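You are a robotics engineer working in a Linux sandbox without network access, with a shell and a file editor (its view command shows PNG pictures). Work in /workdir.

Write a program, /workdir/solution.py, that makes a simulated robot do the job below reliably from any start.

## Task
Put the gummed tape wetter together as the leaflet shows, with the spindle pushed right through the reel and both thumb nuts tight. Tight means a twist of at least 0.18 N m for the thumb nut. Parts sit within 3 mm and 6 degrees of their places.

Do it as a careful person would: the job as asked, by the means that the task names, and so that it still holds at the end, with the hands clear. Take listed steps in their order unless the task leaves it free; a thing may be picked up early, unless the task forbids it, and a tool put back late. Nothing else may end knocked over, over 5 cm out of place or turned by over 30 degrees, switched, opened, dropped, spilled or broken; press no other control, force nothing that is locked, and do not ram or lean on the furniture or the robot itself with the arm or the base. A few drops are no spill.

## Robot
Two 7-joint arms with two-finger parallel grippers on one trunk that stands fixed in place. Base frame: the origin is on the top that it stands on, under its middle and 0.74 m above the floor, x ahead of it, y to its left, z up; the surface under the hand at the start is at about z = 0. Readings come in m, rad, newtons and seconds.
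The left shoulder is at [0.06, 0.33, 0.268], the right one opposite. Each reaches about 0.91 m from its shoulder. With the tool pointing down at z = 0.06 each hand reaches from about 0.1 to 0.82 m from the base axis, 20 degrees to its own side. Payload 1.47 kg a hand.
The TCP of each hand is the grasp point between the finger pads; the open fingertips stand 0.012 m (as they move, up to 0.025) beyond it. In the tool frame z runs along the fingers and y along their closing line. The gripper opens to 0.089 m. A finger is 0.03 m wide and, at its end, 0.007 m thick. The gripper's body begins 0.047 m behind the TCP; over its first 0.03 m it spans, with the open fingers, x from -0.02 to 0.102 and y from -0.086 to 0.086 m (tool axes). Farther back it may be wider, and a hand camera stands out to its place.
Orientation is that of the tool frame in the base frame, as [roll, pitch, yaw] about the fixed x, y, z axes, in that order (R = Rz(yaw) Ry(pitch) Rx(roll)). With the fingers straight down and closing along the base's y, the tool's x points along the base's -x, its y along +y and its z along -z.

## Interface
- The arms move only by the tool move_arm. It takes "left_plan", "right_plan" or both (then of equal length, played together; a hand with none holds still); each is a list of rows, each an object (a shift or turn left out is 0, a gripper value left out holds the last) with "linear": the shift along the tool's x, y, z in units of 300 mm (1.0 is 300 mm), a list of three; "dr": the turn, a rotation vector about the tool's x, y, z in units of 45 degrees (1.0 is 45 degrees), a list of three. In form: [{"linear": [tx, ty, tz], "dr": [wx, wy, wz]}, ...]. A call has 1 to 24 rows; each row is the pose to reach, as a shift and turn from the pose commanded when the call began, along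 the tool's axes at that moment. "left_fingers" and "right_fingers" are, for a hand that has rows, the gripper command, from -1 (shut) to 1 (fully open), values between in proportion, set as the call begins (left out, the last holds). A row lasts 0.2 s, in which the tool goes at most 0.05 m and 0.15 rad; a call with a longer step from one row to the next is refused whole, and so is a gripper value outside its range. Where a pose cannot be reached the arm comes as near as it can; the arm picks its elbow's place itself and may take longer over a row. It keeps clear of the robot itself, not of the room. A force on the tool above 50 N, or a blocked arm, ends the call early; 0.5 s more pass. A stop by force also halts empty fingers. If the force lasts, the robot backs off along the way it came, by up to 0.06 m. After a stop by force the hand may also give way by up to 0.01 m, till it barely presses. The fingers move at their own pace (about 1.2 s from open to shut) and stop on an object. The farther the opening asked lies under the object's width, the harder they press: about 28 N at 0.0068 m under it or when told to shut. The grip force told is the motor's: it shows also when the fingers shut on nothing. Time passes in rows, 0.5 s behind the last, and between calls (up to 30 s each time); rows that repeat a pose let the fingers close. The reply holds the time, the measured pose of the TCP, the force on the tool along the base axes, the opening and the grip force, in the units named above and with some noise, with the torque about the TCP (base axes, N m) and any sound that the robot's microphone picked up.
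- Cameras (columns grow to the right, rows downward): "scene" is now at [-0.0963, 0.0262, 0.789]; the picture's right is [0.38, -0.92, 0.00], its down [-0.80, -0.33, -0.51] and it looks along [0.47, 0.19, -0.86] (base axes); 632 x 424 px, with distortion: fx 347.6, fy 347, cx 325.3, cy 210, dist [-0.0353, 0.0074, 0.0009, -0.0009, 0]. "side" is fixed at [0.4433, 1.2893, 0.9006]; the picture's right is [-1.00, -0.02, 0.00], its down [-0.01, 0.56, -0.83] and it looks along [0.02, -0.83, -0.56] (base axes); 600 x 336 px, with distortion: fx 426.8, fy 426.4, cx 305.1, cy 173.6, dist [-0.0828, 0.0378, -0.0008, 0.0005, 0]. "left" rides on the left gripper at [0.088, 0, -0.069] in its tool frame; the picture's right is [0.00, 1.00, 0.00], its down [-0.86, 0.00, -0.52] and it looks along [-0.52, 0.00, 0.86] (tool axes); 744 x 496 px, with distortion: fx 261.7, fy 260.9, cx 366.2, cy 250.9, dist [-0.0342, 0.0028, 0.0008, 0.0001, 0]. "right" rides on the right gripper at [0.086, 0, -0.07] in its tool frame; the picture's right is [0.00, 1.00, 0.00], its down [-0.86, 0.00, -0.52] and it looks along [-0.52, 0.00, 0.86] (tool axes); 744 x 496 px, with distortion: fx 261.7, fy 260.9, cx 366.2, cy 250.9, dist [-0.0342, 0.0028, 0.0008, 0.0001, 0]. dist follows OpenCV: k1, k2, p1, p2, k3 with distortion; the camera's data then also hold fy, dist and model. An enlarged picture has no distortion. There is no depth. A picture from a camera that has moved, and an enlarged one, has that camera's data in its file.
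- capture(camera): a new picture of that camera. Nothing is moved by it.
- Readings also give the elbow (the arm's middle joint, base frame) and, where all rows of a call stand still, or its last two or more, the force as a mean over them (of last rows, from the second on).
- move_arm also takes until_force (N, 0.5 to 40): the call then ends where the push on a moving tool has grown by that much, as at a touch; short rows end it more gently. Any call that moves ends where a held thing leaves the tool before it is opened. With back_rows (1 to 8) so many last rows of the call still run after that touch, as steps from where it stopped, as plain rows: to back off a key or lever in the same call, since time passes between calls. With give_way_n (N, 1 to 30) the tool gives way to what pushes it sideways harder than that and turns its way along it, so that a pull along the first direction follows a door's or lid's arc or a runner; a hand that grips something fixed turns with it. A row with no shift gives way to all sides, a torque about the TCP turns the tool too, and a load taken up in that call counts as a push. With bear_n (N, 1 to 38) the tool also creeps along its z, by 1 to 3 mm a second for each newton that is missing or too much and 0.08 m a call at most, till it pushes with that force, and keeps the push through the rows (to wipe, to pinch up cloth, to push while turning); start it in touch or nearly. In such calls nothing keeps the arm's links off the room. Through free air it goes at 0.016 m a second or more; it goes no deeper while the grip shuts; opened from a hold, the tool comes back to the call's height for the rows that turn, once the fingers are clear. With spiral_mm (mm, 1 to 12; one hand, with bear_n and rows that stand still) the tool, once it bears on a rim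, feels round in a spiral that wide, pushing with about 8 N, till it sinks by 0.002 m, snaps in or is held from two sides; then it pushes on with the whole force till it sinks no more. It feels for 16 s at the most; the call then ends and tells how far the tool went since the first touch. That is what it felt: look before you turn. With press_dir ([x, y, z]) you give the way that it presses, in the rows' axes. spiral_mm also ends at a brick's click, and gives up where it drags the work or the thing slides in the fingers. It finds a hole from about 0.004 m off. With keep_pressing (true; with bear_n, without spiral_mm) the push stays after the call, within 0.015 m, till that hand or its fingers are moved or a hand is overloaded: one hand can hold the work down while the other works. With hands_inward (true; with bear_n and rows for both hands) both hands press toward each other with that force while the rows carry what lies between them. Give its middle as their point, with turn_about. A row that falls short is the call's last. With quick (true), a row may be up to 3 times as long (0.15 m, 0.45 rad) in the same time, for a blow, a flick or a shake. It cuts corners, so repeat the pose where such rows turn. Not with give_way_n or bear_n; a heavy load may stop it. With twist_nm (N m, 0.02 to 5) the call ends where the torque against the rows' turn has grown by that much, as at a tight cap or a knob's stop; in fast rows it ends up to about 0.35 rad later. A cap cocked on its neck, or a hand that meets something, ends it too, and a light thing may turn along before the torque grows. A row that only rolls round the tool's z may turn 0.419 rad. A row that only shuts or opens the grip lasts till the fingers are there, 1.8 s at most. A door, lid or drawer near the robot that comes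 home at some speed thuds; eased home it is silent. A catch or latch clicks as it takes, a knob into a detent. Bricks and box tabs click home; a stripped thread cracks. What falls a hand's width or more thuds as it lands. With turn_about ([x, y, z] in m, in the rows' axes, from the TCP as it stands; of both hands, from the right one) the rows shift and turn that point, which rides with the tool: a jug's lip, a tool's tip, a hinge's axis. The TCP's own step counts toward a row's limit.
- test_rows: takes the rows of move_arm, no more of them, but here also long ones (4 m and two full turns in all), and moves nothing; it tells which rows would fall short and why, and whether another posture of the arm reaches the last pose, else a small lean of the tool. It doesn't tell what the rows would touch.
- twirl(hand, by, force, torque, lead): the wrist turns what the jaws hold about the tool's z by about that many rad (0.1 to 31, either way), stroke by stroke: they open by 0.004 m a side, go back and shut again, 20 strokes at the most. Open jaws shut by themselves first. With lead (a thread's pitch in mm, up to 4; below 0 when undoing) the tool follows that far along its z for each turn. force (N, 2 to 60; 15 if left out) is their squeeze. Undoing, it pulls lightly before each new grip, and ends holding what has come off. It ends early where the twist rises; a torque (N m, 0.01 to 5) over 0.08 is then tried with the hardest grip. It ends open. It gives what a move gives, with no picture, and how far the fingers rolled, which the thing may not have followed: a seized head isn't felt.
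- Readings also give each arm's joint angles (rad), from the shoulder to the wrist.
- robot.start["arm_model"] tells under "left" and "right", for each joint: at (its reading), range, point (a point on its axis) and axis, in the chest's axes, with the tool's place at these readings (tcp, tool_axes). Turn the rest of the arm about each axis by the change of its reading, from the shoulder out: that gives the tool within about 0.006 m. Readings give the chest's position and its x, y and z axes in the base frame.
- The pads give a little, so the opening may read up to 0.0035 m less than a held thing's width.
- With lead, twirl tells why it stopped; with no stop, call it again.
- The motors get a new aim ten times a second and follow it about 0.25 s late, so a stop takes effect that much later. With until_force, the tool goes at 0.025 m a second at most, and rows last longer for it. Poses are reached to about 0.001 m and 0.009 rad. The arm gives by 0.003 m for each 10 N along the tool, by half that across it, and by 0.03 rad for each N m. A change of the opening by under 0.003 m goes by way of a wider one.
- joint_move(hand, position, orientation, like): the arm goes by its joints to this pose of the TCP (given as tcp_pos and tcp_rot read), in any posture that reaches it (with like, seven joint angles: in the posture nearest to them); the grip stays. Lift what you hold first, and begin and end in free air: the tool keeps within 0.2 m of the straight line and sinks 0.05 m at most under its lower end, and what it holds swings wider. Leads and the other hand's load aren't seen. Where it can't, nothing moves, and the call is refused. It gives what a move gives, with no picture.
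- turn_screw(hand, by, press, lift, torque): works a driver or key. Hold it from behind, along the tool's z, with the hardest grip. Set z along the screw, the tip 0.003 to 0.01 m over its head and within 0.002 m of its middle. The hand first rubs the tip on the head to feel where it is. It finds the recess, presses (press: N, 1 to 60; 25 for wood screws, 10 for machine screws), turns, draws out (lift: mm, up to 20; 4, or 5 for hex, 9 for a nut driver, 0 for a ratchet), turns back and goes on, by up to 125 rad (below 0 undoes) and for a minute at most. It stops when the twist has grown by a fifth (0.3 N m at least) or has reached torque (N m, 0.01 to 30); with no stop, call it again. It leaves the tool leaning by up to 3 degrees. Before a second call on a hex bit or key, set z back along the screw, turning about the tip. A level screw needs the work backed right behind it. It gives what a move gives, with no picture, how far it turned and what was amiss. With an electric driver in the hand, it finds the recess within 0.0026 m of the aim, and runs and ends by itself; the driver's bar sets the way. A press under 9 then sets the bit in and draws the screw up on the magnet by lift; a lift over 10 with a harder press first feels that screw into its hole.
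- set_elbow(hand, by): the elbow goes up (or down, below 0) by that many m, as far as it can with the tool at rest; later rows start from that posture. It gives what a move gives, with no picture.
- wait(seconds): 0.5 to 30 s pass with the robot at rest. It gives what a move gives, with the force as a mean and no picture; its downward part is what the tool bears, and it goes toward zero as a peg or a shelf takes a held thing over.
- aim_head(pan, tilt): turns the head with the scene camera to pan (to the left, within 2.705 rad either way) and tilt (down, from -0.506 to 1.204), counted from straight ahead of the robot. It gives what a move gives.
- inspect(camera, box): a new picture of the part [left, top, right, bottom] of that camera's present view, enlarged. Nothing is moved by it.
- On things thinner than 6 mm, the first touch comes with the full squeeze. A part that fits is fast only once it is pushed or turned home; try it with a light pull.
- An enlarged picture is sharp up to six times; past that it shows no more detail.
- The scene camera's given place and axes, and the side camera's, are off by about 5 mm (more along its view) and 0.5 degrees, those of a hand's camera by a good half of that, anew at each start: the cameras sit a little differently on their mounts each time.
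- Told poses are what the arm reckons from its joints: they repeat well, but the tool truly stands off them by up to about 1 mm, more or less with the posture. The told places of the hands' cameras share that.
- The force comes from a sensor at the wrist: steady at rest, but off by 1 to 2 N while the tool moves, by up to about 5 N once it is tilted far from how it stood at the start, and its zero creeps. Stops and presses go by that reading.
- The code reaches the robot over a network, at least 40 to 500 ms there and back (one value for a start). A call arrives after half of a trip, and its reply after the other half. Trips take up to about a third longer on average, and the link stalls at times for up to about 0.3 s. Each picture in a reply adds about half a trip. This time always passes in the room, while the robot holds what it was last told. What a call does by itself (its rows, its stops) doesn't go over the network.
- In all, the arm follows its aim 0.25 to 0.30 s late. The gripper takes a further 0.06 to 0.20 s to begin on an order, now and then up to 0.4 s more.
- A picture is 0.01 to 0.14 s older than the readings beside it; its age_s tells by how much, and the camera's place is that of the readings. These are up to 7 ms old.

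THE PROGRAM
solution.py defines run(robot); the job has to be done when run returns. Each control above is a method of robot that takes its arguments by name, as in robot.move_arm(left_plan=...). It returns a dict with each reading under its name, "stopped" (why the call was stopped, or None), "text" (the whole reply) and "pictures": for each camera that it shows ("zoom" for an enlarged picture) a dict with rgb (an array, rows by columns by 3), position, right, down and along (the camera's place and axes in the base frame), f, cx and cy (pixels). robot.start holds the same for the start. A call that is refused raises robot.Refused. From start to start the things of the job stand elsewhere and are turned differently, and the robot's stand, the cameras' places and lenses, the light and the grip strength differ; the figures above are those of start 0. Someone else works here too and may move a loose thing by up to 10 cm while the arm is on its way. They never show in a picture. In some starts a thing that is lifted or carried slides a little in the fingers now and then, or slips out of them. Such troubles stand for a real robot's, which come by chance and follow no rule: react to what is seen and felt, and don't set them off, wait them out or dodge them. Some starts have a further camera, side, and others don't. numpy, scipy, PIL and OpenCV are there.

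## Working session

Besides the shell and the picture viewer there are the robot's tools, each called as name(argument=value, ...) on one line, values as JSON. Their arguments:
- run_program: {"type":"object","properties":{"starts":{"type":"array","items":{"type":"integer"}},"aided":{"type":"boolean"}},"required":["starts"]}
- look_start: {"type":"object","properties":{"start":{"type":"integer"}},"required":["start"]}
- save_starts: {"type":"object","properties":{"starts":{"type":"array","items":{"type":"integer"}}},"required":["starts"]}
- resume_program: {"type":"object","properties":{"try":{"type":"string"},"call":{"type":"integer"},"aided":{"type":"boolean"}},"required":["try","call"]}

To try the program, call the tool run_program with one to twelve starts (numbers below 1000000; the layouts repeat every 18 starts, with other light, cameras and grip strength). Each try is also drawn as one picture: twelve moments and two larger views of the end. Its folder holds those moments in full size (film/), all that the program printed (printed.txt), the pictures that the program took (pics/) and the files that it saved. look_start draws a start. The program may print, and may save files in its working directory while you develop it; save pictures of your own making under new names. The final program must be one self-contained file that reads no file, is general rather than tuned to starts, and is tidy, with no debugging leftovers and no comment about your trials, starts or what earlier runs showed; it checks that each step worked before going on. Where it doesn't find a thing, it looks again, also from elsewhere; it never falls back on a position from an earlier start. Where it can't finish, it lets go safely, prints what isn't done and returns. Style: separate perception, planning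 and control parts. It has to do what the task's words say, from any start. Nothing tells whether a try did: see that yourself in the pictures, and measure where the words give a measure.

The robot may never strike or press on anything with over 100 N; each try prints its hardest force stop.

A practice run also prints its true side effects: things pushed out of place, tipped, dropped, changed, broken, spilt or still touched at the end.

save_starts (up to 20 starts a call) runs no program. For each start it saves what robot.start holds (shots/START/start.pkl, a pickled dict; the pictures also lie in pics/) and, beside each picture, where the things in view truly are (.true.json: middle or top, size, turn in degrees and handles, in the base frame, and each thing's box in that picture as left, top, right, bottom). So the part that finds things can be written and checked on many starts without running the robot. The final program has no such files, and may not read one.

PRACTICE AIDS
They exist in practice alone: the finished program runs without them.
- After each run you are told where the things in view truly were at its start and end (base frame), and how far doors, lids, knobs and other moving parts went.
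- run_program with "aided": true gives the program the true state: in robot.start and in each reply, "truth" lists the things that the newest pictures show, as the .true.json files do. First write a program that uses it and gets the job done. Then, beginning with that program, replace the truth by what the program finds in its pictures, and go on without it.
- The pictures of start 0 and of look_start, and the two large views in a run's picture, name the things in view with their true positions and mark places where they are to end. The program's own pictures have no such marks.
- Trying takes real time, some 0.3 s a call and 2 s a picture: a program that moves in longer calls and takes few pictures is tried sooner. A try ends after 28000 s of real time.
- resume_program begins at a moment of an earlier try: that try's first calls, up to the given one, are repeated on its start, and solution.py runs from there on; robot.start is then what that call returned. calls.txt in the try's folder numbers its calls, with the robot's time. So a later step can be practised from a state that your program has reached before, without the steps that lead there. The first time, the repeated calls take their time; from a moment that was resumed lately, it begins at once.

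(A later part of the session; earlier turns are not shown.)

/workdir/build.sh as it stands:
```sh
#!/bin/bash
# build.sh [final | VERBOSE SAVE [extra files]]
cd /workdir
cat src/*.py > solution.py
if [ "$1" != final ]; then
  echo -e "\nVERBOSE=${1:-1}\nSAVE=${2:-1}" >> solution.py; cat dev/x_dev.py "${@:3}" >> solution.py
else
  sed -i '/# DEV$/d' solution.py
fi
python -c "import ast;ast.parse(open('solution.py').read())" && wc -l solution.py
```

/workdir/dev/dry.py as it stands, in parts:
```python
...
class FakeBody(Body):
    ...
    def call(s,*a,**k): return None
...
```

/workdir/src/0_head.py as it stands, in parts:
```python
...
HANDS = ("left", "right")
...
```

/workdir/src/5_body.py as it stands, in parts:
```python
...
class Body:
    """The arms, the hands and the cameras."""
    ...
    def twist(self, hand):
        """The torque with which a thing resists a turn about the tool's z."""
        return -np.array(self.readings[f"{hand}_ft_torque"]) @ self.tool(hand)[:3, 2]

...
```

```bash
cd /workdir; sed -n '640,652p' runs/016_start44/calls.txt | cut -c1-220; grep -n "short\|Setback" runs/016_start44/log.txt | head -20; grep -n "short\|Setback" runs/016_start37/log.txt | head -6;  grep -n "short\|Setback" runs/016_start36/log.txt; grep -B14 "caught 6 mm" runs/016_start37/log.txt | cut -c1-220; grep -B14 "caught 14 mm" runs/016_start36/log.txt | cut -c1-220
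```

```text
640 876.8 s move_arm
641 877.6 s move_arm
642 878.5 s move_arm
643 879.7 s move_arm
644 881.3 s move_arm
645 882.8 s move_arm
646 883.6 s move_arm
647 884.5 s move_arm
648 885.3 s move_arm
649 886.9 s move_arm
650 888.3 s move_arm
651 888.4 s capture
652 888.5 s inspect
59:   short -0.3 stopped in row 5 (left hand): the force on the tool changed by as much as was asked; the commanded pose now lies on the row's line, as far along as the tool got [0.4 0.  0.3]
93:   short 0.0 stopped in row 20 (right hand): the force on the tool changed by as much as was asked; the commanded pose now lies on the row's line, as far along as the tool got [ 0.7 -0.8  0.6]
123:   short 77.3 stopped in row 6 (left hand): the force on the tool changed by as much as was asked; the commanded pose now lies on the row's line, as far along as the tool got [ 1.2 -1.  -0.7]
125:Setback: the trough is caught 77 mm before its seat.
140:   short 77.9 stopped in row 6 (left hand): the force on the tool changed by as much as was asked; the commanded pose now lies on the row's line, as far along as the tool got [0.1 0.3 0.9]
142:Setback: the trough is caught 78 mm before its seat.
159:   short 0.5 stopped in row 3 (left hand): the force on the tool changed by as much as was asked; the commanded pose now lies on the row's line, as far along as the tool got [-0.1  0.5  0.7]
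186:   short 3.0 stopped in row 19 (right hand): the force on the tool changed by as much as was asked; the commanded pose now lies on the row's line, as far along as the tool got [-0.1 -0.2  0.7]
188:Setback: the wetting roller is caught 3 mm before its seat.
203:   short 0.8 stopped in row 20 (right hand): the force on the tool changed by as much as was asked; the commanded pose now lies on the row's line, as far along as the tool got [-0.2 -0.4  0.3]
227:   short 0.6 stopped in row 14 (right hand): the force on the tool changed by as much as was asked; the commanded pose now lies on the row's line, as far along as the tool got [-0.2 -0.5  1.2]
250:   short 1.5 stopped in row 16 (right hand): the force on the tool changed by as much as was asked; the commanded pose now lies on the row's line, as far along as the tool got [ 0.2 -0.3  1.1]
272:   short 0.4 stopped in row 17 (right hand): the force on the tool changed by as much as was asked; the commanded pose now lies on the row's line, as far along as the tool got [-0.1 -0.5  0.8]
300:   short -0.5 stopped in row 15 (right hand): the force on the tool changed by as much as was asked; the commanded pose now lies on the row's line, as far along as the tool got [-0.4 -0.4  1.1]
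328:   short 5.2 stopped in row 6 (right hand): the force on the tool changed by as much as was asked; the commanded pose now lies on the row's line, as far along as the tool got [-0.2 -0.1  1.1]
483:   short 6.3 stopped in row 6 (right hand): the force on the tool changed by as much as was asked; the commanded pose now lies on the row's line, as far along as the tool got [-0.3  0.   1. ]
61:   short 2.3 stopped in row 3 (left hand): the force on the tool changed by as much as was asked; the commanded pose now lies on the row's line, as far along as the tool got [-0.2 -0.1  0.3]
84:   short 1.8 stopped in row 21 (left hand): the force on the tool changed by as much as was asked; the commanded pose now lies on the row's line, as far along as the tool got [ 1.9 -0.8 -0.4]
111:   short 6.1 stopped in row 22 (left hand): the force on the tool changed by as much as was asked; the commanded pose now lies on the row's line, as far along as the tool got [ 0.  -0.3  0.7]
113:Setback: the trough is caught 6 mm before its seat.
125:   short 0.5 stopped in row 3 (left hand): the force on the tool changed by as much as was asked; the commanded pose now lies on the row's line, as far along as the tool got [ 0.  -0.5  0.8]
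161:   short 1.3 stopped in row 22 (right hand): the force on the tool changed by as much as was asked; the commanded pose now lies on the row's line, as far along as the tool got [-0.3 -0.8  0.8]
53:   short -0.8 stopped in row 5 (left hand): the force on the tool changed by as much as was asked; the commanded pose now lies on the row's line, as far along as the tool got [-0.1  0.3 -0.1]
82:   short 1.5 stopped in row 21 (left hand): the force on the tool changed by as much as was asked; the commanded pose now lies on the row's line, as far along as the tool got [-0.3  0.8 -0.2]
107:   short 1.1 stopped in row 3 (left hand): the force on the tool changed by as much as was asked; the commanded pose now lies on the row's line, as far along as the tool got [ 0.8 -0.7  0. ]
138:   short 1.3 stopped in row 23 (left hand): the force on the tool changed by as much as was asked; the commanded pose now lies on the row's line, as far along as the tool got [0.  0.5 0.2]
178:   short 0.9 stopped in row 16 (right hand): the force on the tool changed by as much as was asked; the commanded pose now lies on the row's line, as far along as the tool got [-0.2  0.5  0.3]
206:   short 1.4 stopped in row 19 (left hand): the force on the tool changed by as much as was asked; the commanded pose now lies on the row's line, as far along as the tool got [0.5 0.6 0.3]
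239:   short 1.5 stopped in row 19 (left hand): the force on the tool changed by as much as was asked; the commanded pose now lies on the row's line, as far along as the tool got [0.1 0.2 0.1]
264:   short 13.9 stopped in row 7 (left hand): the force on the tool changed by as much as was asked; the commanded pose now lies on the row's line, as far along as the tool got [-0.3  0.7  0.1]
266:Setback: the tear bar is caught 14 mm before its seat.
279:   short -0.8 stopped in row 16 (left hand): the force on the tool changed by as much as was asked; the commanded pose now lies on the row's line, as far along as the tool got [0.4 0.  0. ]
309:   short 5.3 stopped in row 6 (right hand): the force on the tool changed by as much as was asked; the commanded pose now lies on the row's line, as far along as the tool got [ 0.3  0.7 -0.1]
417:   short 5.5 stopped in row 6 (right hand): the force on the tool changed by as much as was asked; the commanded pose now lies on the row's line, as far along as the tool got [-0.2  0.2 -0.2]
  [118] t=251.8 joint_move left n=0 p=[0.3226, 0.3935, 0.1399] w=0.056 F=[-0.1, -0.1, -0.2] 
  [119] t=253.6 joint_move left n=0 p=[0.291, 0.2543, 0.1562] w=0.056 F=[-0.2, -0.1, -0.4] 
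  [121] fit21 trough sup 0.94 len 0.355 at [0.291 0.255 0.137] d [ 0.2 -0.3 -0.1] [ 0.3 -0.   0.1]
  [121] fit22 frame sup 0.82 len 5.343 at [0.32  0.225 0.004] d [ 0. -0. -0.] [ 0.  -0.2 -0.3]
  [122] t=255.9 move_arm left n=2 p=[0.2912, 0.2541, 0.1275] w=0.056 F=[-0.3, 0.0, -0.6] 
  [123] t=256.9 move_arm left n=1 p=[0.2919, 0.2539, 0.1281] w=0.056 F=[0.0, 0.0, -0.2] 
  [125] fit23 trough sup 0.94 len 0.355 at [0.291 0.254 0.108] d [ 0.4  0.4 -0.4] [ 0.   0.1 -0.1]
  [125] fit24 frame sup 0.82 len 4.503 at [0.319 0.225 0.004] d [ 0.3  0.1 -0.2] [ 0. -0. -0.]
  [126] t=258.9 move_arm left n=1 p=[0.2926, 0.2544, 0.1291] w=0.056 F=[-0.1, -0.1, -0.1] 
  [127] t=260.0 move_arm left n=1 p=[0.2915, 0.254, 0.1285] w=0.056 F=[-0.1, -0.2, 0.0] 
  [128] t=261.0 move_arm left n=1 p=[0.2922, 0.2529, 0.1287] w=0.056 F=[-0.1, -0.2, 0.0] 
  [129] t=266.1 move_arm left n=24 p=[0.2929, 0.2532, 0.0535] w=0.056 F=[0.0, -0.3, 0.7] ["stopped in row 22 (left hand): the force on the tool changed by as much as was asked; the commanded pose now lies on the row's li
   short 6.1 stopped in row 22 (left hand): the force on the tool changed by as much as was asked; the commanded pose now lies on the row's line, as far along as the tool got [ 0.  -0.3  0.7]
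  [130] t=269.5 move_arm left n=13 p=[0.2921, 0.2534, 0.1554] w=0.056 F=[0.2, 0.1, -0.2] 
Setback: the trough is caught 6 mm before its seat.
  [252] t=446.2 move_arm left n=1 p=[0.3243, 0.2346, 0.0288] w=0.0239 F=[0.9, 0.0, 0.2] 
  [253] t=448.4 move_arm left n=7 p=[0.3249, 0.2346, 0.1211] w=0.0239 F=[0.3, 0.2, -0.6] 
  [254] t=449.8 joint_move left n=0 p=[0.3246, 0.2348, 0.1904] w=0.0239 F=[0.6, 0.3, -0.5] 
  [255] t=451.6 joint_move left n=0 p=[0.4154, 0.0048, 0.1897] w=0.0239 F=[0.6, 0.1, -0.6] 
  [256] t=452.7 joint_move left n=0 p=[0.4153, 0.0052, 0.1298] w=0.0239 F=[0.5, 0.0, -0.6] 
  [258] fit71 tear bar sup 0.98 len 0.242 at [0.414 0.005 0.107] d [-0.7  0.2  0.2] [ 0.1 -0.   0. ]
  [258] fit72 frame sup 0.82 len 3.819 at [0.51  0.117 0.003] d [ 0.4 -0.2  0.5] [-0.1 -0.1  0. ]
  [259] t=454.5 move_arm left n=2 p=[0.4159, 0.0052, 0.1019] w=0.0239 F=[0.3, 0.1, -0.7] 
  [261] fit73 tear bar sup 0.99 len 0.242 at [0.415 0.005 0.08 ] d [0.1 0.1 0.1] [-0.2  0.   0. ]
  [261] fit74 frame sup 0.85 len 2.781 at [0.51  0.117 0.003] d [ 0.  -0.1 -0.4] [-0. -0.  0.]
  [262] t=455.9 move_arm left n=1 p=[0.4156, 0.0052, 0.1024] w=0.0239 F=[0.5, -0.2, -0.9] 
  [263] t=458.1 move_arm left n=15 p=[0.4156, 0.0054, 0.0931] w=0.0239 F=[-0.3, 0.7, 0.1] ["stopped in row 7 (left hand): the force on the tool changed by as much as was asked; the commanded pose now lies on the row's li
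   short 13.9 stopped in row 7 (left hand): the force on the tool changed by as much as was asked; the commanded pose now lies on the row's line, as far along as the tool got [-0.3  0.7  0.1]
  [264] t=459.8 move_arm left n=5 p=[0.4157, 0.0051, 0.1294] w=0.0239 F=[0.2, -0.1, -0.8] 
Setback: the tear bar is caught 14 mm before its seat.
```

```bash
cd /workdir; grep -B8 "short 77.3" runs/016_start44/log.txt | cut -c1-150; cat > dev/e_exp.py <<'EOF'

def run(robot):
    import builtins
    P=builtins.print
    s=robot.start
    body=Body(robot)
    hand=min(HANDS,key=lambda h:s[h+'_tcp_pos'][2])
    P(hand,s[hand+'_tcp_pos'],s[hand+'_grip_width'])
    if s['time']>800:
        for name,f in (('wait.5',lambda:body.call('wait',seconds=0.5)),('wait2',lambda:body.call('wait',seconds=2)),('rows',lambda:body.call('move_arm',**{hand+'_plan':[{}]*8}))):
            v=[]
            for i in range(10):
                f(); v.append(body.twist(hand))
            P(name,np.round(v,3),np.std(v)); P(body.readings['text'])
        return
    r=robot.move_arm(**{hand+'_plan':[{}]*3},bear_n=6,spiral_mm=3)
    P(r['text'])
    r=robot.wait(seconds=1); P(r[hand+'_tcp_pos'],r[hand+'_ft_force'])
    robot.capture(camera=hand)
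EOF
./build.sh 1 1 dev/e_exp.py
```

```text
  [127] fit29 frame sup 0.87 len 5.316 at [ 0.304 -0.275 -0.004] d [ 1.2 -0.3  0.8] [-0.  -0.1  0.1]
  [128] t=234.2 move_arm left n=2 p=[0.3351, -0.2499, 0.1199] w=0.0561 F=[0.2, -0.3, -0.4] 
  [130] fit30 trough sup 0.75 len 0.356 at [ 0.336 -0.252  0.1  ] d [-0.  -0.1 -0.2] [ 0.1  0.1 -0. ]
  [130] fit31 trough sup 0.75 len 0.356 at [ 0.336 -0.252  0.1  ] d [ 0.  -0.  -0.3] [ 0.1  0.  -0. ]
  [130] fit32 trough sup 0.77 len 0.356 at [ 0.336 -0.252  0.1  ] d [-0.1 -0.2 -0.6] [-5.9 -0.   0. ]
  [130] fit33 frame sup 0.88 len 4.584 at [ 0.304 -0.276 -0.004] d [-0.3 -0.1  0. ] [-0.  0. -0.]
  [131] t=235.5 move_arm left n=1 p=[0.3351, -0.2499, 0.1198] w=0.0561 F=[0.1, 0.0, 0.1] 
  [132] t=237.2 move_arm left n=24 p=[0.3358, -0.2504, 0.1163] w=0.0561 F=[1.2, -1.0, -0.7] ["stopped in row 6 (left hand): the force on the tool chan
   short 77.3 stopped in row 6 (left hand): the force on the tool changed by as much as was asked; the commanded pose now lies on the row's line, as f
2046 solution.py
```

resume_program(try="016_start36", call=263)

```text
start 36: the program ran to its end; ended at 467 s after 3 calls; force stops 0; side effects: wetter bar is still touched; picture: runs/018_start36/film.png
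truly, at the start (base frame, m): tape wetter frame middle [0.51, 0.117, 0.048], turned -131.0 degrees; gummed tape reel middle [0.72, 0.432, 0.068], turned -161.0 degrees; reel spindle middle [0.684, 0.348, 0.016], turned 25.0 degrees; water trough middle [0.48, 0.301, 0.011], turned -4.0 degrees; wetting roller middle [0.375, -0.138, 0.02], turned 148.0 degrees; guide roller middle [0.174, -0.048, 0.031], turned -144.0 degrees; pressure roller middle [0.235, 0.05, 0.012], turned 72.0 degrees; guide roller middle [0.081, -0.115, 0.031], turned -144.0 degrees; tear bar middle [0.325, 0.235, 0.005], turned 72.0 degrees; thumb nut middle [0.249, 0.314, 0.008], turned -43.0 degrees; thumb nut middle [0.18, 0.188, 0.008], turned -148.0 degrees; leaflet middle [0.627, -0.017, 0.133], turned -135.0 degrees; roller rack middle [0.157, -0.061, 0.018], turned -144.0 degrees
truly, at the end (base frame, m): tape wetter frame middle [0.51, 0.117, 0.048], turned -131.0 degrees; gummed tape reel middle [0.583, 0.199, 0.074], turned -131.0 degrees; reel spindle middle [0.568, 0.212, 0.075], turned -131.0 degrees; water trough middle [0.484, 0.087, 0.023], turned -130.0 degrees; wetting roller middle [0.484, 0.087, 0.042], turned -130.0 degrees; guide roller middle [0.518, 0.127, 0.06], turned -130.0 degrees; pressure roller middle [0.485, 0.086, 0.074], turned -131.0 degrees; guide roller middle [0.451, 0.047, 0.06], turned -130.0 degrees; tear bar middle [0.415, 0.005, 0.055], turned 50.0 degrees; thumb nut middle [0.249, 0.314, 0.008], turned -43.0 degrees; thumb nut middle [0.18, 0.188, 0.008], turned -148.0 degrees; leaflet middle [0.627, -0.017, 0.133], turned -135.0 degrees; roller rack middle [0.156, -0.062, 0.018], turned -144.0 degrees
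left [0.4164, 0.0053, 0.1297] 0.0239
time: 465.1
left_tcp_pos: [0.4147, 0.0063, 0.0781]
left_tcp_rot: [3.14, 0.003, -0.703]
left_ft_force: [-0.1, 0.3, 0.0]
left_mean force: [0.01, 0.23, 0.88]
left_ft_torque: [0.03, 0.0, 0.0]
left_grip_width: 0.0239
left_gripper_force: 27.8
left_joint angles: [0.717, 0.258, 0.023, 2.185, -0.005, 0.702, 0.04]
left_elbow: [0.1541, 0.2459, 0.5379]
right_tcp_pos: [0.3798, -0.2139, 0.4203]
right_tcp_rot: [-3.141, 0.002, 1.925]
right_ft_force: [0.1, 0.4, -0.5]
right_mean force: [0.06, 0.43, -0.23]
right_ft_torque: [-0.06, 0.02, -0.01]
right_grip_width: 0.0319
right_gripper_force: 0.0
right_joint angles: [0.358, -0.412, -0.005, 1.888, -0.005, 1.667, -1.573]
right_elbow: [-0.0049, -0.355, 0.5579]
left joints allow a turn about the tool's z of: [3.84, -3.142]
the left tool went since the first touch: [-0.001, 0.0008, -0.0143]
chest position: [0.0001, -0.0, 0.268]
chest axes: [[1.0, 0.0, 0.0], [0.0, 1.0, 0.0], [0.0, 0.0, 1.0]]
head pan, tilt: [0.501, 1.1]
stopped in row 3 (left hand): it sank and bears again, or is held from two sides; the commanded pose is now the measured one
[0.4149, 0.006, 0.0781] [0.4, -0.1, -0.4]
```

resume_program(try="016_start37", call=129)

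```text
start 37: the program ran to its end; ended at 288 s after 3 calls; force stops 0; side effects: wetter trough is still touched; picture: runs/019_start37/film.png
truly, at the start (base frame, m): tape wetter frame middle [0.32, 0.225, 0.048], turned 134.0 degrees; gummed tape reel middle [0.56, 0.356, 0.068], turned -141.0 degrees; reel spindle middle [0.394, 0.46, 0.013], turned 127.0 degrees; water trough middle [0.325, 0.393, 0.011], turned -55.0 degrees; wetting roller middle [0.159, 0.195, 0.02], turned -35.0 degrees; guide roller middle [0.231, -0.043, 0.031], turned -139.0 degrees; pressure roller middle [0.034, -0.178, 0.012], turned -121.0 degrees; guide roller middle [0.145, -0.119, 0.031], turned -139.0 degrees; tear bar middle [0.252, 0.112, 0.005], turned -12.0 degrees; thumb nut middle [0.048, 0.113, 0.008], turned -31.0 degrees; thumb nut middle [0.123, -0.023, 0.008], turned 171.0 degrees; leaflet middle [0.567, 0.018, 0.133], turned -139.0 degrees; roller rack middle [0.215, -0.058, 0.018], turned -139.0 degrees; reel holder middle [0.54, 0.34, 0.02], turned -141.0 degrees
truly, at the end (base frame, m): tape wetter frame middle [0.319, 0.225, 0.048], turned 134.0 degrees; gummed tape reel middle [0.394, 0.144, 0.074], turned 134.0 degrees; reel spindle middle [0.409, 0.158, 0.075], turned -46.0 degrees; water trough middle [0.29, 0.254, 0.052], turned 134.0 degrees; wetting roller middle [0.159, 0.195, 0.02], turned -35.0 degrees; guide roller middle [0.231, -0.043, 0.031], turned -139.0 degrees; pressure roller middle [0.034, -0.178, 0.012], turned -121.0 degrees; guide roller middle [0.145, -0.119, 0.031], turned -139.0 degrees; tear bar middle [0.252, 0.112, 0.005], turned -12.0 degrees; thumb nut middle [0.048, 0.113, 0.008], turned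 -31.0 degrees; thumb nut middle [0.123, -0.023, 0.008], turned 171.0 degrees; reel holder middle [0.54, 0.34, 0.02], turned -141.0 degrees; roller rack middle [0.215, -0.058, 0.018], turned -139.0 degrees; leaflet middle [0.567, 0.018, 0.133], turned -139.0 degrees
left [0.2915, 0.2544, 0.1563] 0.056
time: 285.3
left_tcp_pos: [0.2898, 0.2537, 0.0764]
left_tcp_rot: [3.142, -0.005, -2.377]
left_ft_force: [0.1, -0.3, -0.3]
left_mean force: [0.13, -0.16, 0.82]
left_ft_torque: [0.04, 0.01, -0.01]
left_grip_width: 0.056
left_gripper_force: 27.3
left_joint angles: [0.337, -0.534, -0.023, 3.018, -0.012, 0.661, -2.051]
left_elbow: [-0.038, 0.365, 0.5472]
right_tcp_pos: [0.3795, -0.2139, 0.4203]
right_tcp_rot: [3.14, -0.002, 1.918]
right_ft_force: [-0.2, -0.4, 0.1]
right_mean force: [-0.25, -0.39, 0.04]
right_ft_torque: [0.07, -0.05, 0.01]
right_grip_width: 0.0888
right_gripper_force: 0.0
right_joint angles: [0.363, -0.415, -0.01, 1.892, -0.002, 1.663, -1.566]
right_elbow: [-0.0061, -0.3559, 0.557]
left joints allow a turn about the tool's z of: [1.745, -4.887]
the left tool went since the first touch: [-0.0025, -0.0008, -0.0451]
chest position: [-0.0002, -0.0, 0.2679]
chest axes: [[1.0, 0.0, 0.0], [0.0, 1.0, 0.0], [0.0, 0.0, 1.0]]
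head pan, tilt: [0.501, 1.1]
[0.2898, 0.2537, 0.0764] [0.0, -0.3, -0.2]
```

resume_program(try="016_start44", call=647)

```text
start 44: the program ran to its end; ended at 944 s after 30 calls; force stops 0; side effects: wetter bar is still touched; wetter nut is still touched; picture: runs/020_start44/film.png
truly, at the start (base frame, m): tape wetter frame middle [0.304, -0.275, 0.048], turned 37.0 degrees; gummed tape reel middle [0.194, 0.089, 0.068], turned -45.0 degrees; reel spindle middle [0.367, 0.083, 0.013], turned 175.0 degrees; water trough middle [0.183, -0.155, 0.011], turned -135.0 degrees; wetting roller middle [0.773, -0.423, 0.02], turned -106.0 degrees; guide roller middle [0.572, -0.481, 0.031], turned -25.0 degrees; pressure roller middle [0.308, -0.452, 0.012], turned -151.0 degrees; guide roller middle [0.676, -0.53, 0.031], turned -25.0 degrees; tear bar middle [0.538, -0.233, 0.005], turned 94.0 degrees; thumb nut middle [0.382, -0.399, 0.008], turned -70.0 degrees; thumb nut middle [0.485, -0.38, 0.008], turned -148.0 degrees; leaflet middle [0.659, -0.072, 0.133], turned -56.0 degrees; roller rack middle [0.591, -0.49, 0.018], turned -25.0 degrees; reel holder middle [0.212, 0.071, 0.02], turned -45.0 degrees
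truly, at the end (base frame, m): tape wetter frame middle [0.304, -0.275, 0.048], turned 37.0 degrees; gummed tape reel middle [0.216, -0.34, 0.074], turned -143.0 degrees; reel spindle middle [0.228, -0.356, 0.074], turned 37.0 degrees; water trough middle [0.336, -0.251, 0.023], turned -143.0 degrees; wetting roller middle [0.336, -0.25, 0.042], turned -143.0 degrees; guide roller middle [0.295, -0.283, 0.06], turned 37.0 degrees; pressure roller middle [0.337, -0.251, 0.074], turned 37.0 degrees; guide roller middle [0.378, -0.22, 0.06], turned 37.0 degrees; tear bar middle [0.422, -0.187, 0.055], turned -143.0 degrees; thumb nut middle [0.44, -0.211, 0.067], turned 142.0 degrees; thumb nut middle [0.403, -0.161, 0.067], turned -123.0 degrees; leaflet middle [0.659, -0.072, 0.133], turned -56.0 degrees; reel holder middle [0.212, 0.071, 0.02], turned -45.0 degrees; roller rack middle [0.591, -0.491, 0.018], turned -25.0 degrees
, -0.019, 2.093, -0.009, 1.775, -1.55]
left_elbow: [-0.0951, 0.3359, 0.5219]
right_tcp_pos: [0.4054, -0.1627, 0.0841]
right_tcp_rot: [-3.138, 0.0, 2.674]
right_ft_force: [-4.2, -3.3, 7.7]
right_mean force: [-4.19, -3.3, 7.75]
right_ft_torque: [-0.03, -0.08, 0.0]
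right_grip_width: 0.0257
right_gripper_force: 28.2
right_joint angles: [0.279, -0.03, 0.173, 2.541, 0.007, 0.632, -2.227]
right_elbow: [0.099, -0.3089, 0.5622]
chest position: [-0.0001, -0.0001, 0.2682]
chest axes: [[1.0, 0.0, 0.0001], [0.0, 1.0, 0.0], [-0.0001, 0.0, 1.0]]
head pan, tilt: [0.501, 1.098]
wait2 [ 0.02  0.01 -0.    0.02  0.02  0.02  0.    0.02 -0.    0.01] 0.008687557915116486
time: 922.1
left_tcp_pos: [0.3005, 0.3297, 0.4201]
left_tcp_rot: [3.14, -0.005, -1.565]
left_ft_force: [0.2, 0.1, 0.0]
left_mean force: [0.2, 0.17, -0.22]
left_ft_torque: [-0.03, 0.03, -0.01]
left_grip_width: 0.0639
left_gripper_force: 0.0
left_joint angles: [0.033, -0.724, -0.019, 2.093, -0.009, 1.775, -1.55]
left_elbow: [-0.0951, 0.3359, 0.5219]
right_tcp_pos: [0.4054, -0.1627, 0.0841]
right_tcp_rot: [-3.138, -0.002, 2.674]
right_ft_force: [-3.9, -3.3, 7.6]
right_mean force: [-3.83, -3.33, 7.46]
right_ft_torque: [-0.01, -0.06, 0.01]
right_grip_width: 0.0257
right_gripper_force: 27.4
right_joint angles: [0.279, -0.03, 0.173, 2.539, 0.007, 0.634, -2.227]
right_elbow: [0.099, -0.3089, 0.5622]
chest position: [-0.0001, -0.0001, 0.2682]
chest axes: [[1.0, 0.0, 0.0001], [0.0, 1.0, 0.0], [-0.0001, 0.0, 1.0]]
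head pan, tilt: [0.501, 1.098]
rows [-0.    0.01  0.02 -0.    0.01  0.01  0.02 -0.   -0.    0.  ] 0.007777349496389932
time: 944.4
left_tcp_pos: [0.3005, 0.3297, 0.4201]
left_tcp_rot: [3.14, -0.005, -1.565]
left_ft_force: [0.3, 0.2, 0.0]
left_mean force: [0.24, 0.1, -0.18]
left_ft_torque: [-0.05, 0.05, -0.01]
left_grip_width: 0.0639
left_gripper_force: 0.0
left_joint angles: [0.033, -0.724, -0.019, 2.093, -0.009, 1.775, -1.55]
left_elbow: [-0.0951, 0.3359, 0.5219]
right_tcp_pos: [0.4054, -0.1627, 0.0841]
right_tcp_rot: [-3.138, -0.002, 2.674]
right_ft_force: [-3.4, -3.5, 7.2]
right_mean force: [-3.71, -3.41, 7.31]
right_ft_torque: [0.03, 0.01, 0.0]
right_grip_width: 0.0257
right_gripper_force: 28.2
right_joint angles: [0.279, -0.028, 0.173, 2.539, 0.007, 0.634, -2.229]
right_elbow: [0.099, -0.3089, 0.5622]
right joints allow a turn about the tool's z of: [5.236, -0.698]
chest position: [-0.0001, -0.0001, 0.2682]
chest axes: [[1.0, 0.0, 0.0001], [0.0, 1.0, 0.0], [-0.0001, 0.0, 1.0]]
head pan, tilt: [0.501, 1.098]
```

```bash
cd /workdir; grep "^wait\|^rows" runs/020_start44/printed.txt; grep -h "twists" runs/016_start3[68]/log.txt runs/016_start4[013]/log.txt | cut -c1-120; grep "stroke " runs/016_start44/log.txt | cut -c1-130 | head -40
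```

```text
wait.5 [ 0.01  0.02  0.01  0.01  0.01  0.02  0.01 -0.   -0.   -0.  ] 0.007042273007971641
wait2 [ 0.02  0.01 -0.    0.02  0.02  0.02  0.    0.02 -0.    0.01] 0.008687557915116486
rows [-0.    0.01  0.02 -0.    0.01  0.01  0.02 -0.   -0.    0.  ] 0.007777349496389932
   twists [0.   0.22 0.28]
   twists [0.   0.12 0.2  0.19 0.36]
   twists [0.   0.12 0.13 0.18 0.3 ]
   twists [0.  0.3]
   twists [0.   0.05 0.14 0.21 0.27 0.3 ]
   twists [0.   0.13 0.12 0.24 0.25 0.38]
   twists [0.   0.19 0.34]
   twists [0.   0.2  0.1  0.29]
   twists [0.   0.23 0.28]
   twists [0.   0.15 0.04 0.21 0.23 0.29]
   stroke 2.4 [0.6 1.9 1.3] [2.7 2.1 0.2] 0.09 None
   stroke 4.8 [0.1 0.7 1. ] [0.  0.6 0.4] 0.05 None
   stroke 7.2 [0.  1.  0.8] [0.1 0.2 0.4] 0.02 None
   stroke 9.6 [0.  0.1 0.6] [2.5 1.8 0. ] 0.05 None
   stroke 12.0 [0.6 2.5 0.2] [-0.1  0.6  0.3] 0.03 None
   stroke 13.1 [0.2 2.2 1. ] [0.6 0.8 0.7] -0.02 stopped in row 4 (right hand): the torque grew by the amount asked; the commanded
   stroke 15.5 [0.3 0.4 0.4] [0.3 0.1 0. ] 0.00 None
   stroke 17.9 [0.1 0.1 0.6] [-0.2  0.2  0.4] 0.02 None
   stroke 20.3 [0.5 0.1 0.5] [0.5 0.4 0.1] -0.02 None
   stroke 22.7 [ 0.2 -0.8  0.8] [-0.1  0.   0.1] -0.03 None
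   stroke 25.1 [ 0.4 -0.8  0.7] [-0.2  0.2  0.1] -0.02 None
   stroke 27.5 [0.3 0.5 0.1] [0.  0.5 0. ] -0.09 stopped in row 7 (right hand): the torque grew by the amount asked; the commanded
   stroke 2.4 [ 1.5 -0.4  0.8] [0.8 1.1 0.2] -0.05 stopped in row 6 (right hand): the torque grew by the amount asked; the command
   stroke 3.3 [-1.4  0.5  2.1] [-0.4  0.3  0.5] -0.02 stopped in row 4 (right hand): the torque grew by the amount asked; the comm
   stroke 5.7 [-1.4 -0.3  2.7] [0.5 3.1 1.1] 0.05 None
   stroke 8.1 [-0.7 -0.7  1. ] [ 0.7  0.2 -1.5] -0.08 stopped in row 7 (right hand): the torque grew by the amount asked; the comm
   stroke 10.5 [-0.4  0.   0.7] [ 0.9  3.8 -0.6] 0.06 None
   stroke 12.8 [-0.7  0.3  0.6] [ 0.7  1.5 -2.2] 0.04 stopped in row 7 (right hand): the torque grew by the amount asked; the comm
   stroke 15.2 [-1.  -0.4  2.7] [-0.3  0.3  0.3] -0.05 stopped in row 7 (right hand): the torque grew by the amount asked; the com
```

```bash
cd /workdir; grep -B7 -A3 "slipped" runs/014_start31/log.txt runs/016_start43/log.txt | cut -d- -f2- | cut -c1-210; for s in 36 38 40 41 43; do grep -B5 "twists" runs/016_start$s/log.txt | grep "stroke " | cut -c1-100; done
```

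```text
  [128] t=261.5 joint_move left n=0 p=[0.4334, 0.3479, 0.091] w=0.0248 F=[0.2, 0.0, -0.1] 
  [130] fit24 spindle sup 0.86 len 0.278 at [0.452 0.329 0.074] d [ 0.4 -0.5 -0.1] [ 0. -0. -0.]
  [130] fit25 frame sup 0.72 len 2.283 at [ 0.442  0.183 -0.002] d [0.  0.1 0.2] [-0. -0. -0.]
  [131] t=263.6 move_arm left n=2 p=[0.454, 0.3282, 0.0909] w=0.0248 F=[0.4, 0.1, 0.1] 
  [132] t=264.8 move_arm left n=1 p=[0.4535, 0.3283, 0.0907] w=0.0 F=[0.0, 0.0, 0.1] ['stopped in row 1 (left hand): the held thing left the tool; the commanded pose is now the measured one']
  [133] t=267.5 wait right n=0 p=[0.3796, -0.2135, 0.4203] w=0.0888 F=[-0.1, -0.2, 0.4] 
  [134] t=269.0 move_arm left n=4 p=[0.4337, 0.348, 0.0902] w=0.0 F=[0.1, 0.0, 0.2] 
runs/014_start31/log.txt:Setback: the spindle has slipped out of the fingers.
  [137] t=273.6 joint_move left n=0 p=[0.3, 0.3299, 0.2202] w=0.0 F=[0.4, 0.1, 0.1] 
  [139] t=277.0 joint_move left n=0 p=[0.5406, 0.3298, 0.2199] w=0.0 F=[0.2, 0.1, 0.2] 
  [141] t=280.2 joint_move left n=0 p=[0.3865, 0.178, 0.2197] w=0.0 F=[0.0, 0.2, 0.1] 
-
  [65] fit3 reel sup 0.88 len 0.282 at [0.581 0.558 0.068] d [-0.5 -0.2 -0.2] [ 0.2 -0.  -0. ]
  [66] t=158.6 move_arm left n=3 p=[0.5808, 0.5583, 0.1608] w=0.0299 F=[-0.2, -0.5, 0.2] 
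  [67] fit4 reel sup 0.94 len 0.267 at [0.581 0.558 0.069] d [ 0.1 -0.1  0.3] [-0.1  0.   0.3]
  [68] t=161.7 move_arm left n=9 p=[0.581, 0.5585, 0.1262] w=0.0299 F=[0.2, -0.5, 0.5] 
  [69] t=163.4 move_arm left n=1 p=[0.581, 0.5585, 0.1262] w=0.0161 F=[0.2, -0.3, 0.9] 
  [70] t=165.4 move_arm left n=6 p=[0.5806, 0.5588, 0.2183] w=0.0 F=[0.2, -0.8, 0.0] 
  [71] t=168.2 wait right n=0 p=[0.3206, -0.1114, 0.4205] w=0.0888 F=[-0.2, 0.1, 0.0] 
runs/016_start43/log.txt:Setback: the reel has slipped out of the fingers.
  [74] t=171.6 joint_move left n=0 p=[0.5802, 0.5584, 0.2172] w=0.0 F=[0.5, -0.5, -0.2] ['stopped (left hand): the held thing left the tool; the commanded pose is now the measured one']
  [75] t=175.4 joint_move left n=0 p=[0.3859, 0.4828, 0.2201] w=0.0 F=[0.2, -0.5, 0.2] 
  [77] t=178.1 joint_move left n=0 p=[0.5403, 0.3298, 0.2202] w=0.0 F=[-0.1, -0.6, 0.2] 
   stroke 33.5 [-1.1  2.1  0.2] [-0.9 -0.4  0.5] -0.10 stopped in row 7 (right hand): the torque gre
```

```bash
cd /workdir; grep "stock" runs/016_start42/log.txt runs/016_start40/log.txt | cut -c1-700; ls runs/016_start42 runs/016_start42/pics | head -70; cat dev/t12.py dev/sv.py dev/truth.py dev/lib.py
```

```text
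runs/016_start42/log.txt:  stock from 13 pics, 1079 cells: gone [] new [('frame', 343, -219, -2, -37), ('leaflet', 517, -83, -3, -38)] missing ['reel holder', 'roller rack', 'reel', 'trough', 'spindle', 'tear bar', 'wetting roller', 'pressure roller', 'guide roller', 'thumb nut']
runs/016_start42/log.txt:  stock from 14 pics, 1079 cells: gone [] new [('reel holder', 172, 134, -3, -22), ('roller rack', 592, -410, -1, 135), ('bundle', 962, -309, -1, 134), ('reel', -350, 41, 68, 140), ('trough', 163, -207, 10, -2), ('spindle', 128, -13, 11, -106), ('tear bar', 212, -429, 3, 40), ('wetting roller', 244, -428, 18, 111), ('pressure roller', 735, -458, 10, 55), ('guide roller', 657, -474, 30, 138), ('guide roller', 575, -393, 30, 134), ('thumb nut', 478, -428, 6, 0), ('thumb nut', 349, -488, 6, 0)] missing []
runs/016_start40/log.txt:  stock from 12 pics, 1089 cells: gone [] new [('frame', 388, -125, 0, -40), ('leaflet', 630, -73, 2, -45)] missing ['reel holder', 'roller rack', 'reel', 'trough', 'spindle', 'tear bar', 'wetting roller', 'pressure roller', 'guide roller', 'thumb nut']
runs/016_start40/log.txt:  stock from 18 pics, 1089 cells: gone [] new [('reel holder', 169, 96, 0, -28), ('roller rack', 568, -466, 0, 95), ('bundle', 962, -306, 0, 135), ('reel', 146, 109, 68, 152), ('trough', 248, -161, 11, 86), ('spindle', 139, -12, 13, -134), ('tear bar', 122, -111, 6, 172), ('wetting roller', 652, -329, 21, 86), ('pressure roller', 345, -412, 12, 164), ('guide roller', 604, -538, 9, 6), ('guide roller', 578, -562, 32, 98), ('thumb nut', 233, -360, 8, 0), ('thumb nut', 328, -456, 7, 0)] missing []
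runs/016_start40/log.txt:  stock from 6 pics, 154 cells: gone [] new [('guide roller', 566, -445, 30, 96)] missing []
runs/016_start42:
calls.txt
film
film.png
fit001.jpg
log.txt
pics
printed.txt
solution.py
stock1.pkl
stock2.pkl

runs/016_start42/pics:
000_left.json
000_left.png
000_right.json
000_right.png
000_scene.json
000_scene.png
000_side.json
000_side.png
001_left.json
001_left.png
002_right.json
002_right.png
004_scene.json
004_scene.png
006_scene.json
006_scene.png
008_scene.json
008_scene.png
010_scene.json
010_scene.png
011_left.json
011_left.png
012_right.json
012_right.png
016_right.json
016_right.png
019_right.json
019_right.png
022_right.json
022_right.png
024_left.json
024_left.png
030_right.json
030_right.png
040_right.json
040_right.png
045_right.json
045_right.png
048_right.json
048_right.png
051_left.json
051_left.png
053_right.json
053_right.png
061_left.json
061_left.png
069_left.json
069_left.png
from sv import *
SHOW=(LEAFLET,)
for run in RUNS[int(sys.argv[1]):int(sys.argv[2])]:
    pics,spots,truth=load(run); t0=time.time()
    ch=Chart([Colours(p) for p in pics],spots); out=run[-7:]; known=[]
    for kind in [FRAME,LEAFLET]:
        if kind is TROUGH:
            for h in HANDS:
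                ps=[p for p in pics if p.camera==h]; F=known[0]
                f=fit_edges(FRAME.shape,F.place,ps,(.003,.003,.0005,.002,.002,.01),WIDE_SPANS,[k.body for k in known[1:]],mount_slack=(0.004, 0.004, 0.008, 0.006, 0.006, 0.006))
                for p in ps: p.place=p.told@f.mount
        o=search(ch,kind,known); _,m,f=o[0]; e=err(kind,f.place,truth)
        alt=[x for x in o if apart(x[2].place,f.place)>.02 or (kind is not NUT and abs(np.cos(yaw_of(x[2].place)-yaw_of(f.place))-(1 if kind in(FRAME,LEAFLET,SPINDLE) else np.sign(np.cos(yaw_of(x[2].place)-yaw_of(f.place)))))>.1)]
        if kind in SHOW or e[0]>10 or abs(e[1])>6 or m+f.support<1.25: out+=f" |{kind.name[:6]} {m:.2f}+{f.support:.2f}({e[0]:.0f},{e[1]})"+(f" alt-{o[0][0]-alt[0][0]:.2f}" if alt and kind not in(NUT,GUIDE) else '')+('!!!' if e[0]>10 or abs(e[1])>6 else '')
        known.append(Thing(kind,f.place))
        ch.cover(known[-1])
    print(out,round(time.time()-t0),flush=True)
from truth import *
ARMS=room_of(0).arms
def load(run):
    d=pickle.load(open(run+'/survey.pkl','rb')); pics=[]
    for v in d['pics']:
        p=Picture.__new__(Picture); vars(p).update(v); p.blockers=[(POST,np.eye(4)),(hand_shape(89),p.tool)]; p.balls=np.vstack([p.balls,fixed_balls(ARMS)]); pics.append(p)
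    n=int(run.split('start')[-1])
    th={(t['name'],tuple(t['centre'])):t for t in d['truth']+layout(n%18)}
    truth=[Thing(NAMES[t['name']],truth_place(t)) for t in th.values() if t['name'] in NAMES]
    bench,half=d['bench']
    return pics,apply(bench,grid(*(np.arange(.06-h,h-.05,.02) for h in half),[0])),truth
def err(kind,place,truth):
    c=[t for t in truth if t.kind is kind]
    if not c: return (-1,0)
    t=min(c,key=lambda t:apart(t.place,place)); per=2*np.pi/len(kind.flips) if kind is not NUT else 1e-9
    if kind is FRAME: per=2*np.pi
    if kind is SPINDLE: per=np.pi
    return round(apart(t.place,place)/MM,1),round(((yaw_of(place)-yaw_of(t.place)+per/2)%per-per/2)/DEG)
RUNS=['/workdir/runs/012_start18']+sorted(glob.glob('/workdir/runs/013_*'))
from lib import *
np.set_printoptions(precision=3,suppress=True,linewidth=170)
NAMES={'tape wetter frame':FRAME,'leaflet':LEAFLET,'gummed tape reel':REEL,'reel spindle':SPINDLE,'water trough':TROUGH,'wetting roller':WETTING,'pressure roller':PRESSURE,'guide roller':GUIDE,'tear bar':BAR,'thumb nut':NUT,'reel holder':HOLDER,'roller rack':RACK,'taped trimmings bundle':BUNDLE}
def layout(i):
    th={}
    for f in sorted(glob.glob(f'/workdir/shots/{i}/pics/*.true.json')):
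        for t in json.load(open(f))['things']: th[(t['name'],tuple(t['centre']))]=t
    return list(th.values())
def truth_place(t):
    k=NAMES.get(t['name']); c=list(t['centre'])
    if k is None or not k.grips: c[2]=0
    p=pose(c,Z*t['yaw']*DEG)
    if k is SPINDLE and c[2]>0.014: p=p@turned(X,t['tilt']*DEG)
    return p
def start_of(i): return pickle.load(open(f'/workdir/shots/{i}/start.pkl','rb'))
def room_of(i):
    s=start_of(i); room=Room({h:Arm(s['arm_model'][h],pose(s['chest position'])) for h in HANDS})
    for t in layout(i):
        if t['name'] in NAMES: room.things.append(Thing(NAMES[t['name']],truth_place(t)))
    L=room.find(LEAFLET)[0].place; room.walls=np.array([[*L[:2,1],L[:2,1]@L[:2,3]+.12]])
    if not room.find(HOLDER): room.things.append(Thing(HOLDER,room.find(REEL)[0].place@pose((.025,0,-.068))))
    g=grid(np.arange(0,.8,.02),np.arange(-.6,.6,.02),[0]); l=apply(inv(L),g)
    room.spots=g[(l[:,1]<0)&(l[:,1]>-.5)&(abs(l[:,0])<.45)]
    return room
"""dev: load the sources as one module namespace, plus drawing helpers"""
import glob,json,os,sys,pickle,time
_here=os.path.dirname(os.path.abspath(__file__))
exec(compile(''.join(open(f).read() for f in sorted(glob.glob(_here+'/../src/*.py'))),'all_src','exec'))
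def rawpic(path):
    path=path[:-4] if path.endswith('.png') else path
    c=json.load(open(path+'.json')); c['rgb']=cv2.imread(path+'.png')[:,:,::-1].copy(); return c
def draw(pic,items,others=(),gamma=.75):
    im=(255*(pic.rgb[:,:,::-1]/255.)**gamma).astype(np.uint8).copy()
    for (shape,place),col in zip(items,[(0,255,0),(255,0,255),(0,255,255),(255,255,0)]*9):
        P,_=visible_edges(shape,place,pic,others,max(.7e-3,4*norm(place[:3,3]-pic.eye)/pic.focal[0]))
        for u in pic.project(apply(place,P))[0]: cv2.circle(im,(int(u[0]*16),int(u[1]*16)),14,col,-1,cv2.LINE_AA,4)
    return im
def sheet(ims,path,cols=3,w=620):
    h=int(w*2/3); ims=[cv2.resize(i,(w,h),interpolation=cv2.INTER_AREA) for i in ims]
    cols=min(cols,len(ims))
    while len(ims)%cols: ims.append(ims[0]*0)
    cv2.imwrite(path,np.vstack([np.hstack(ims[i:i+cols]) for i in range(0,len(ims),cols)]))
```

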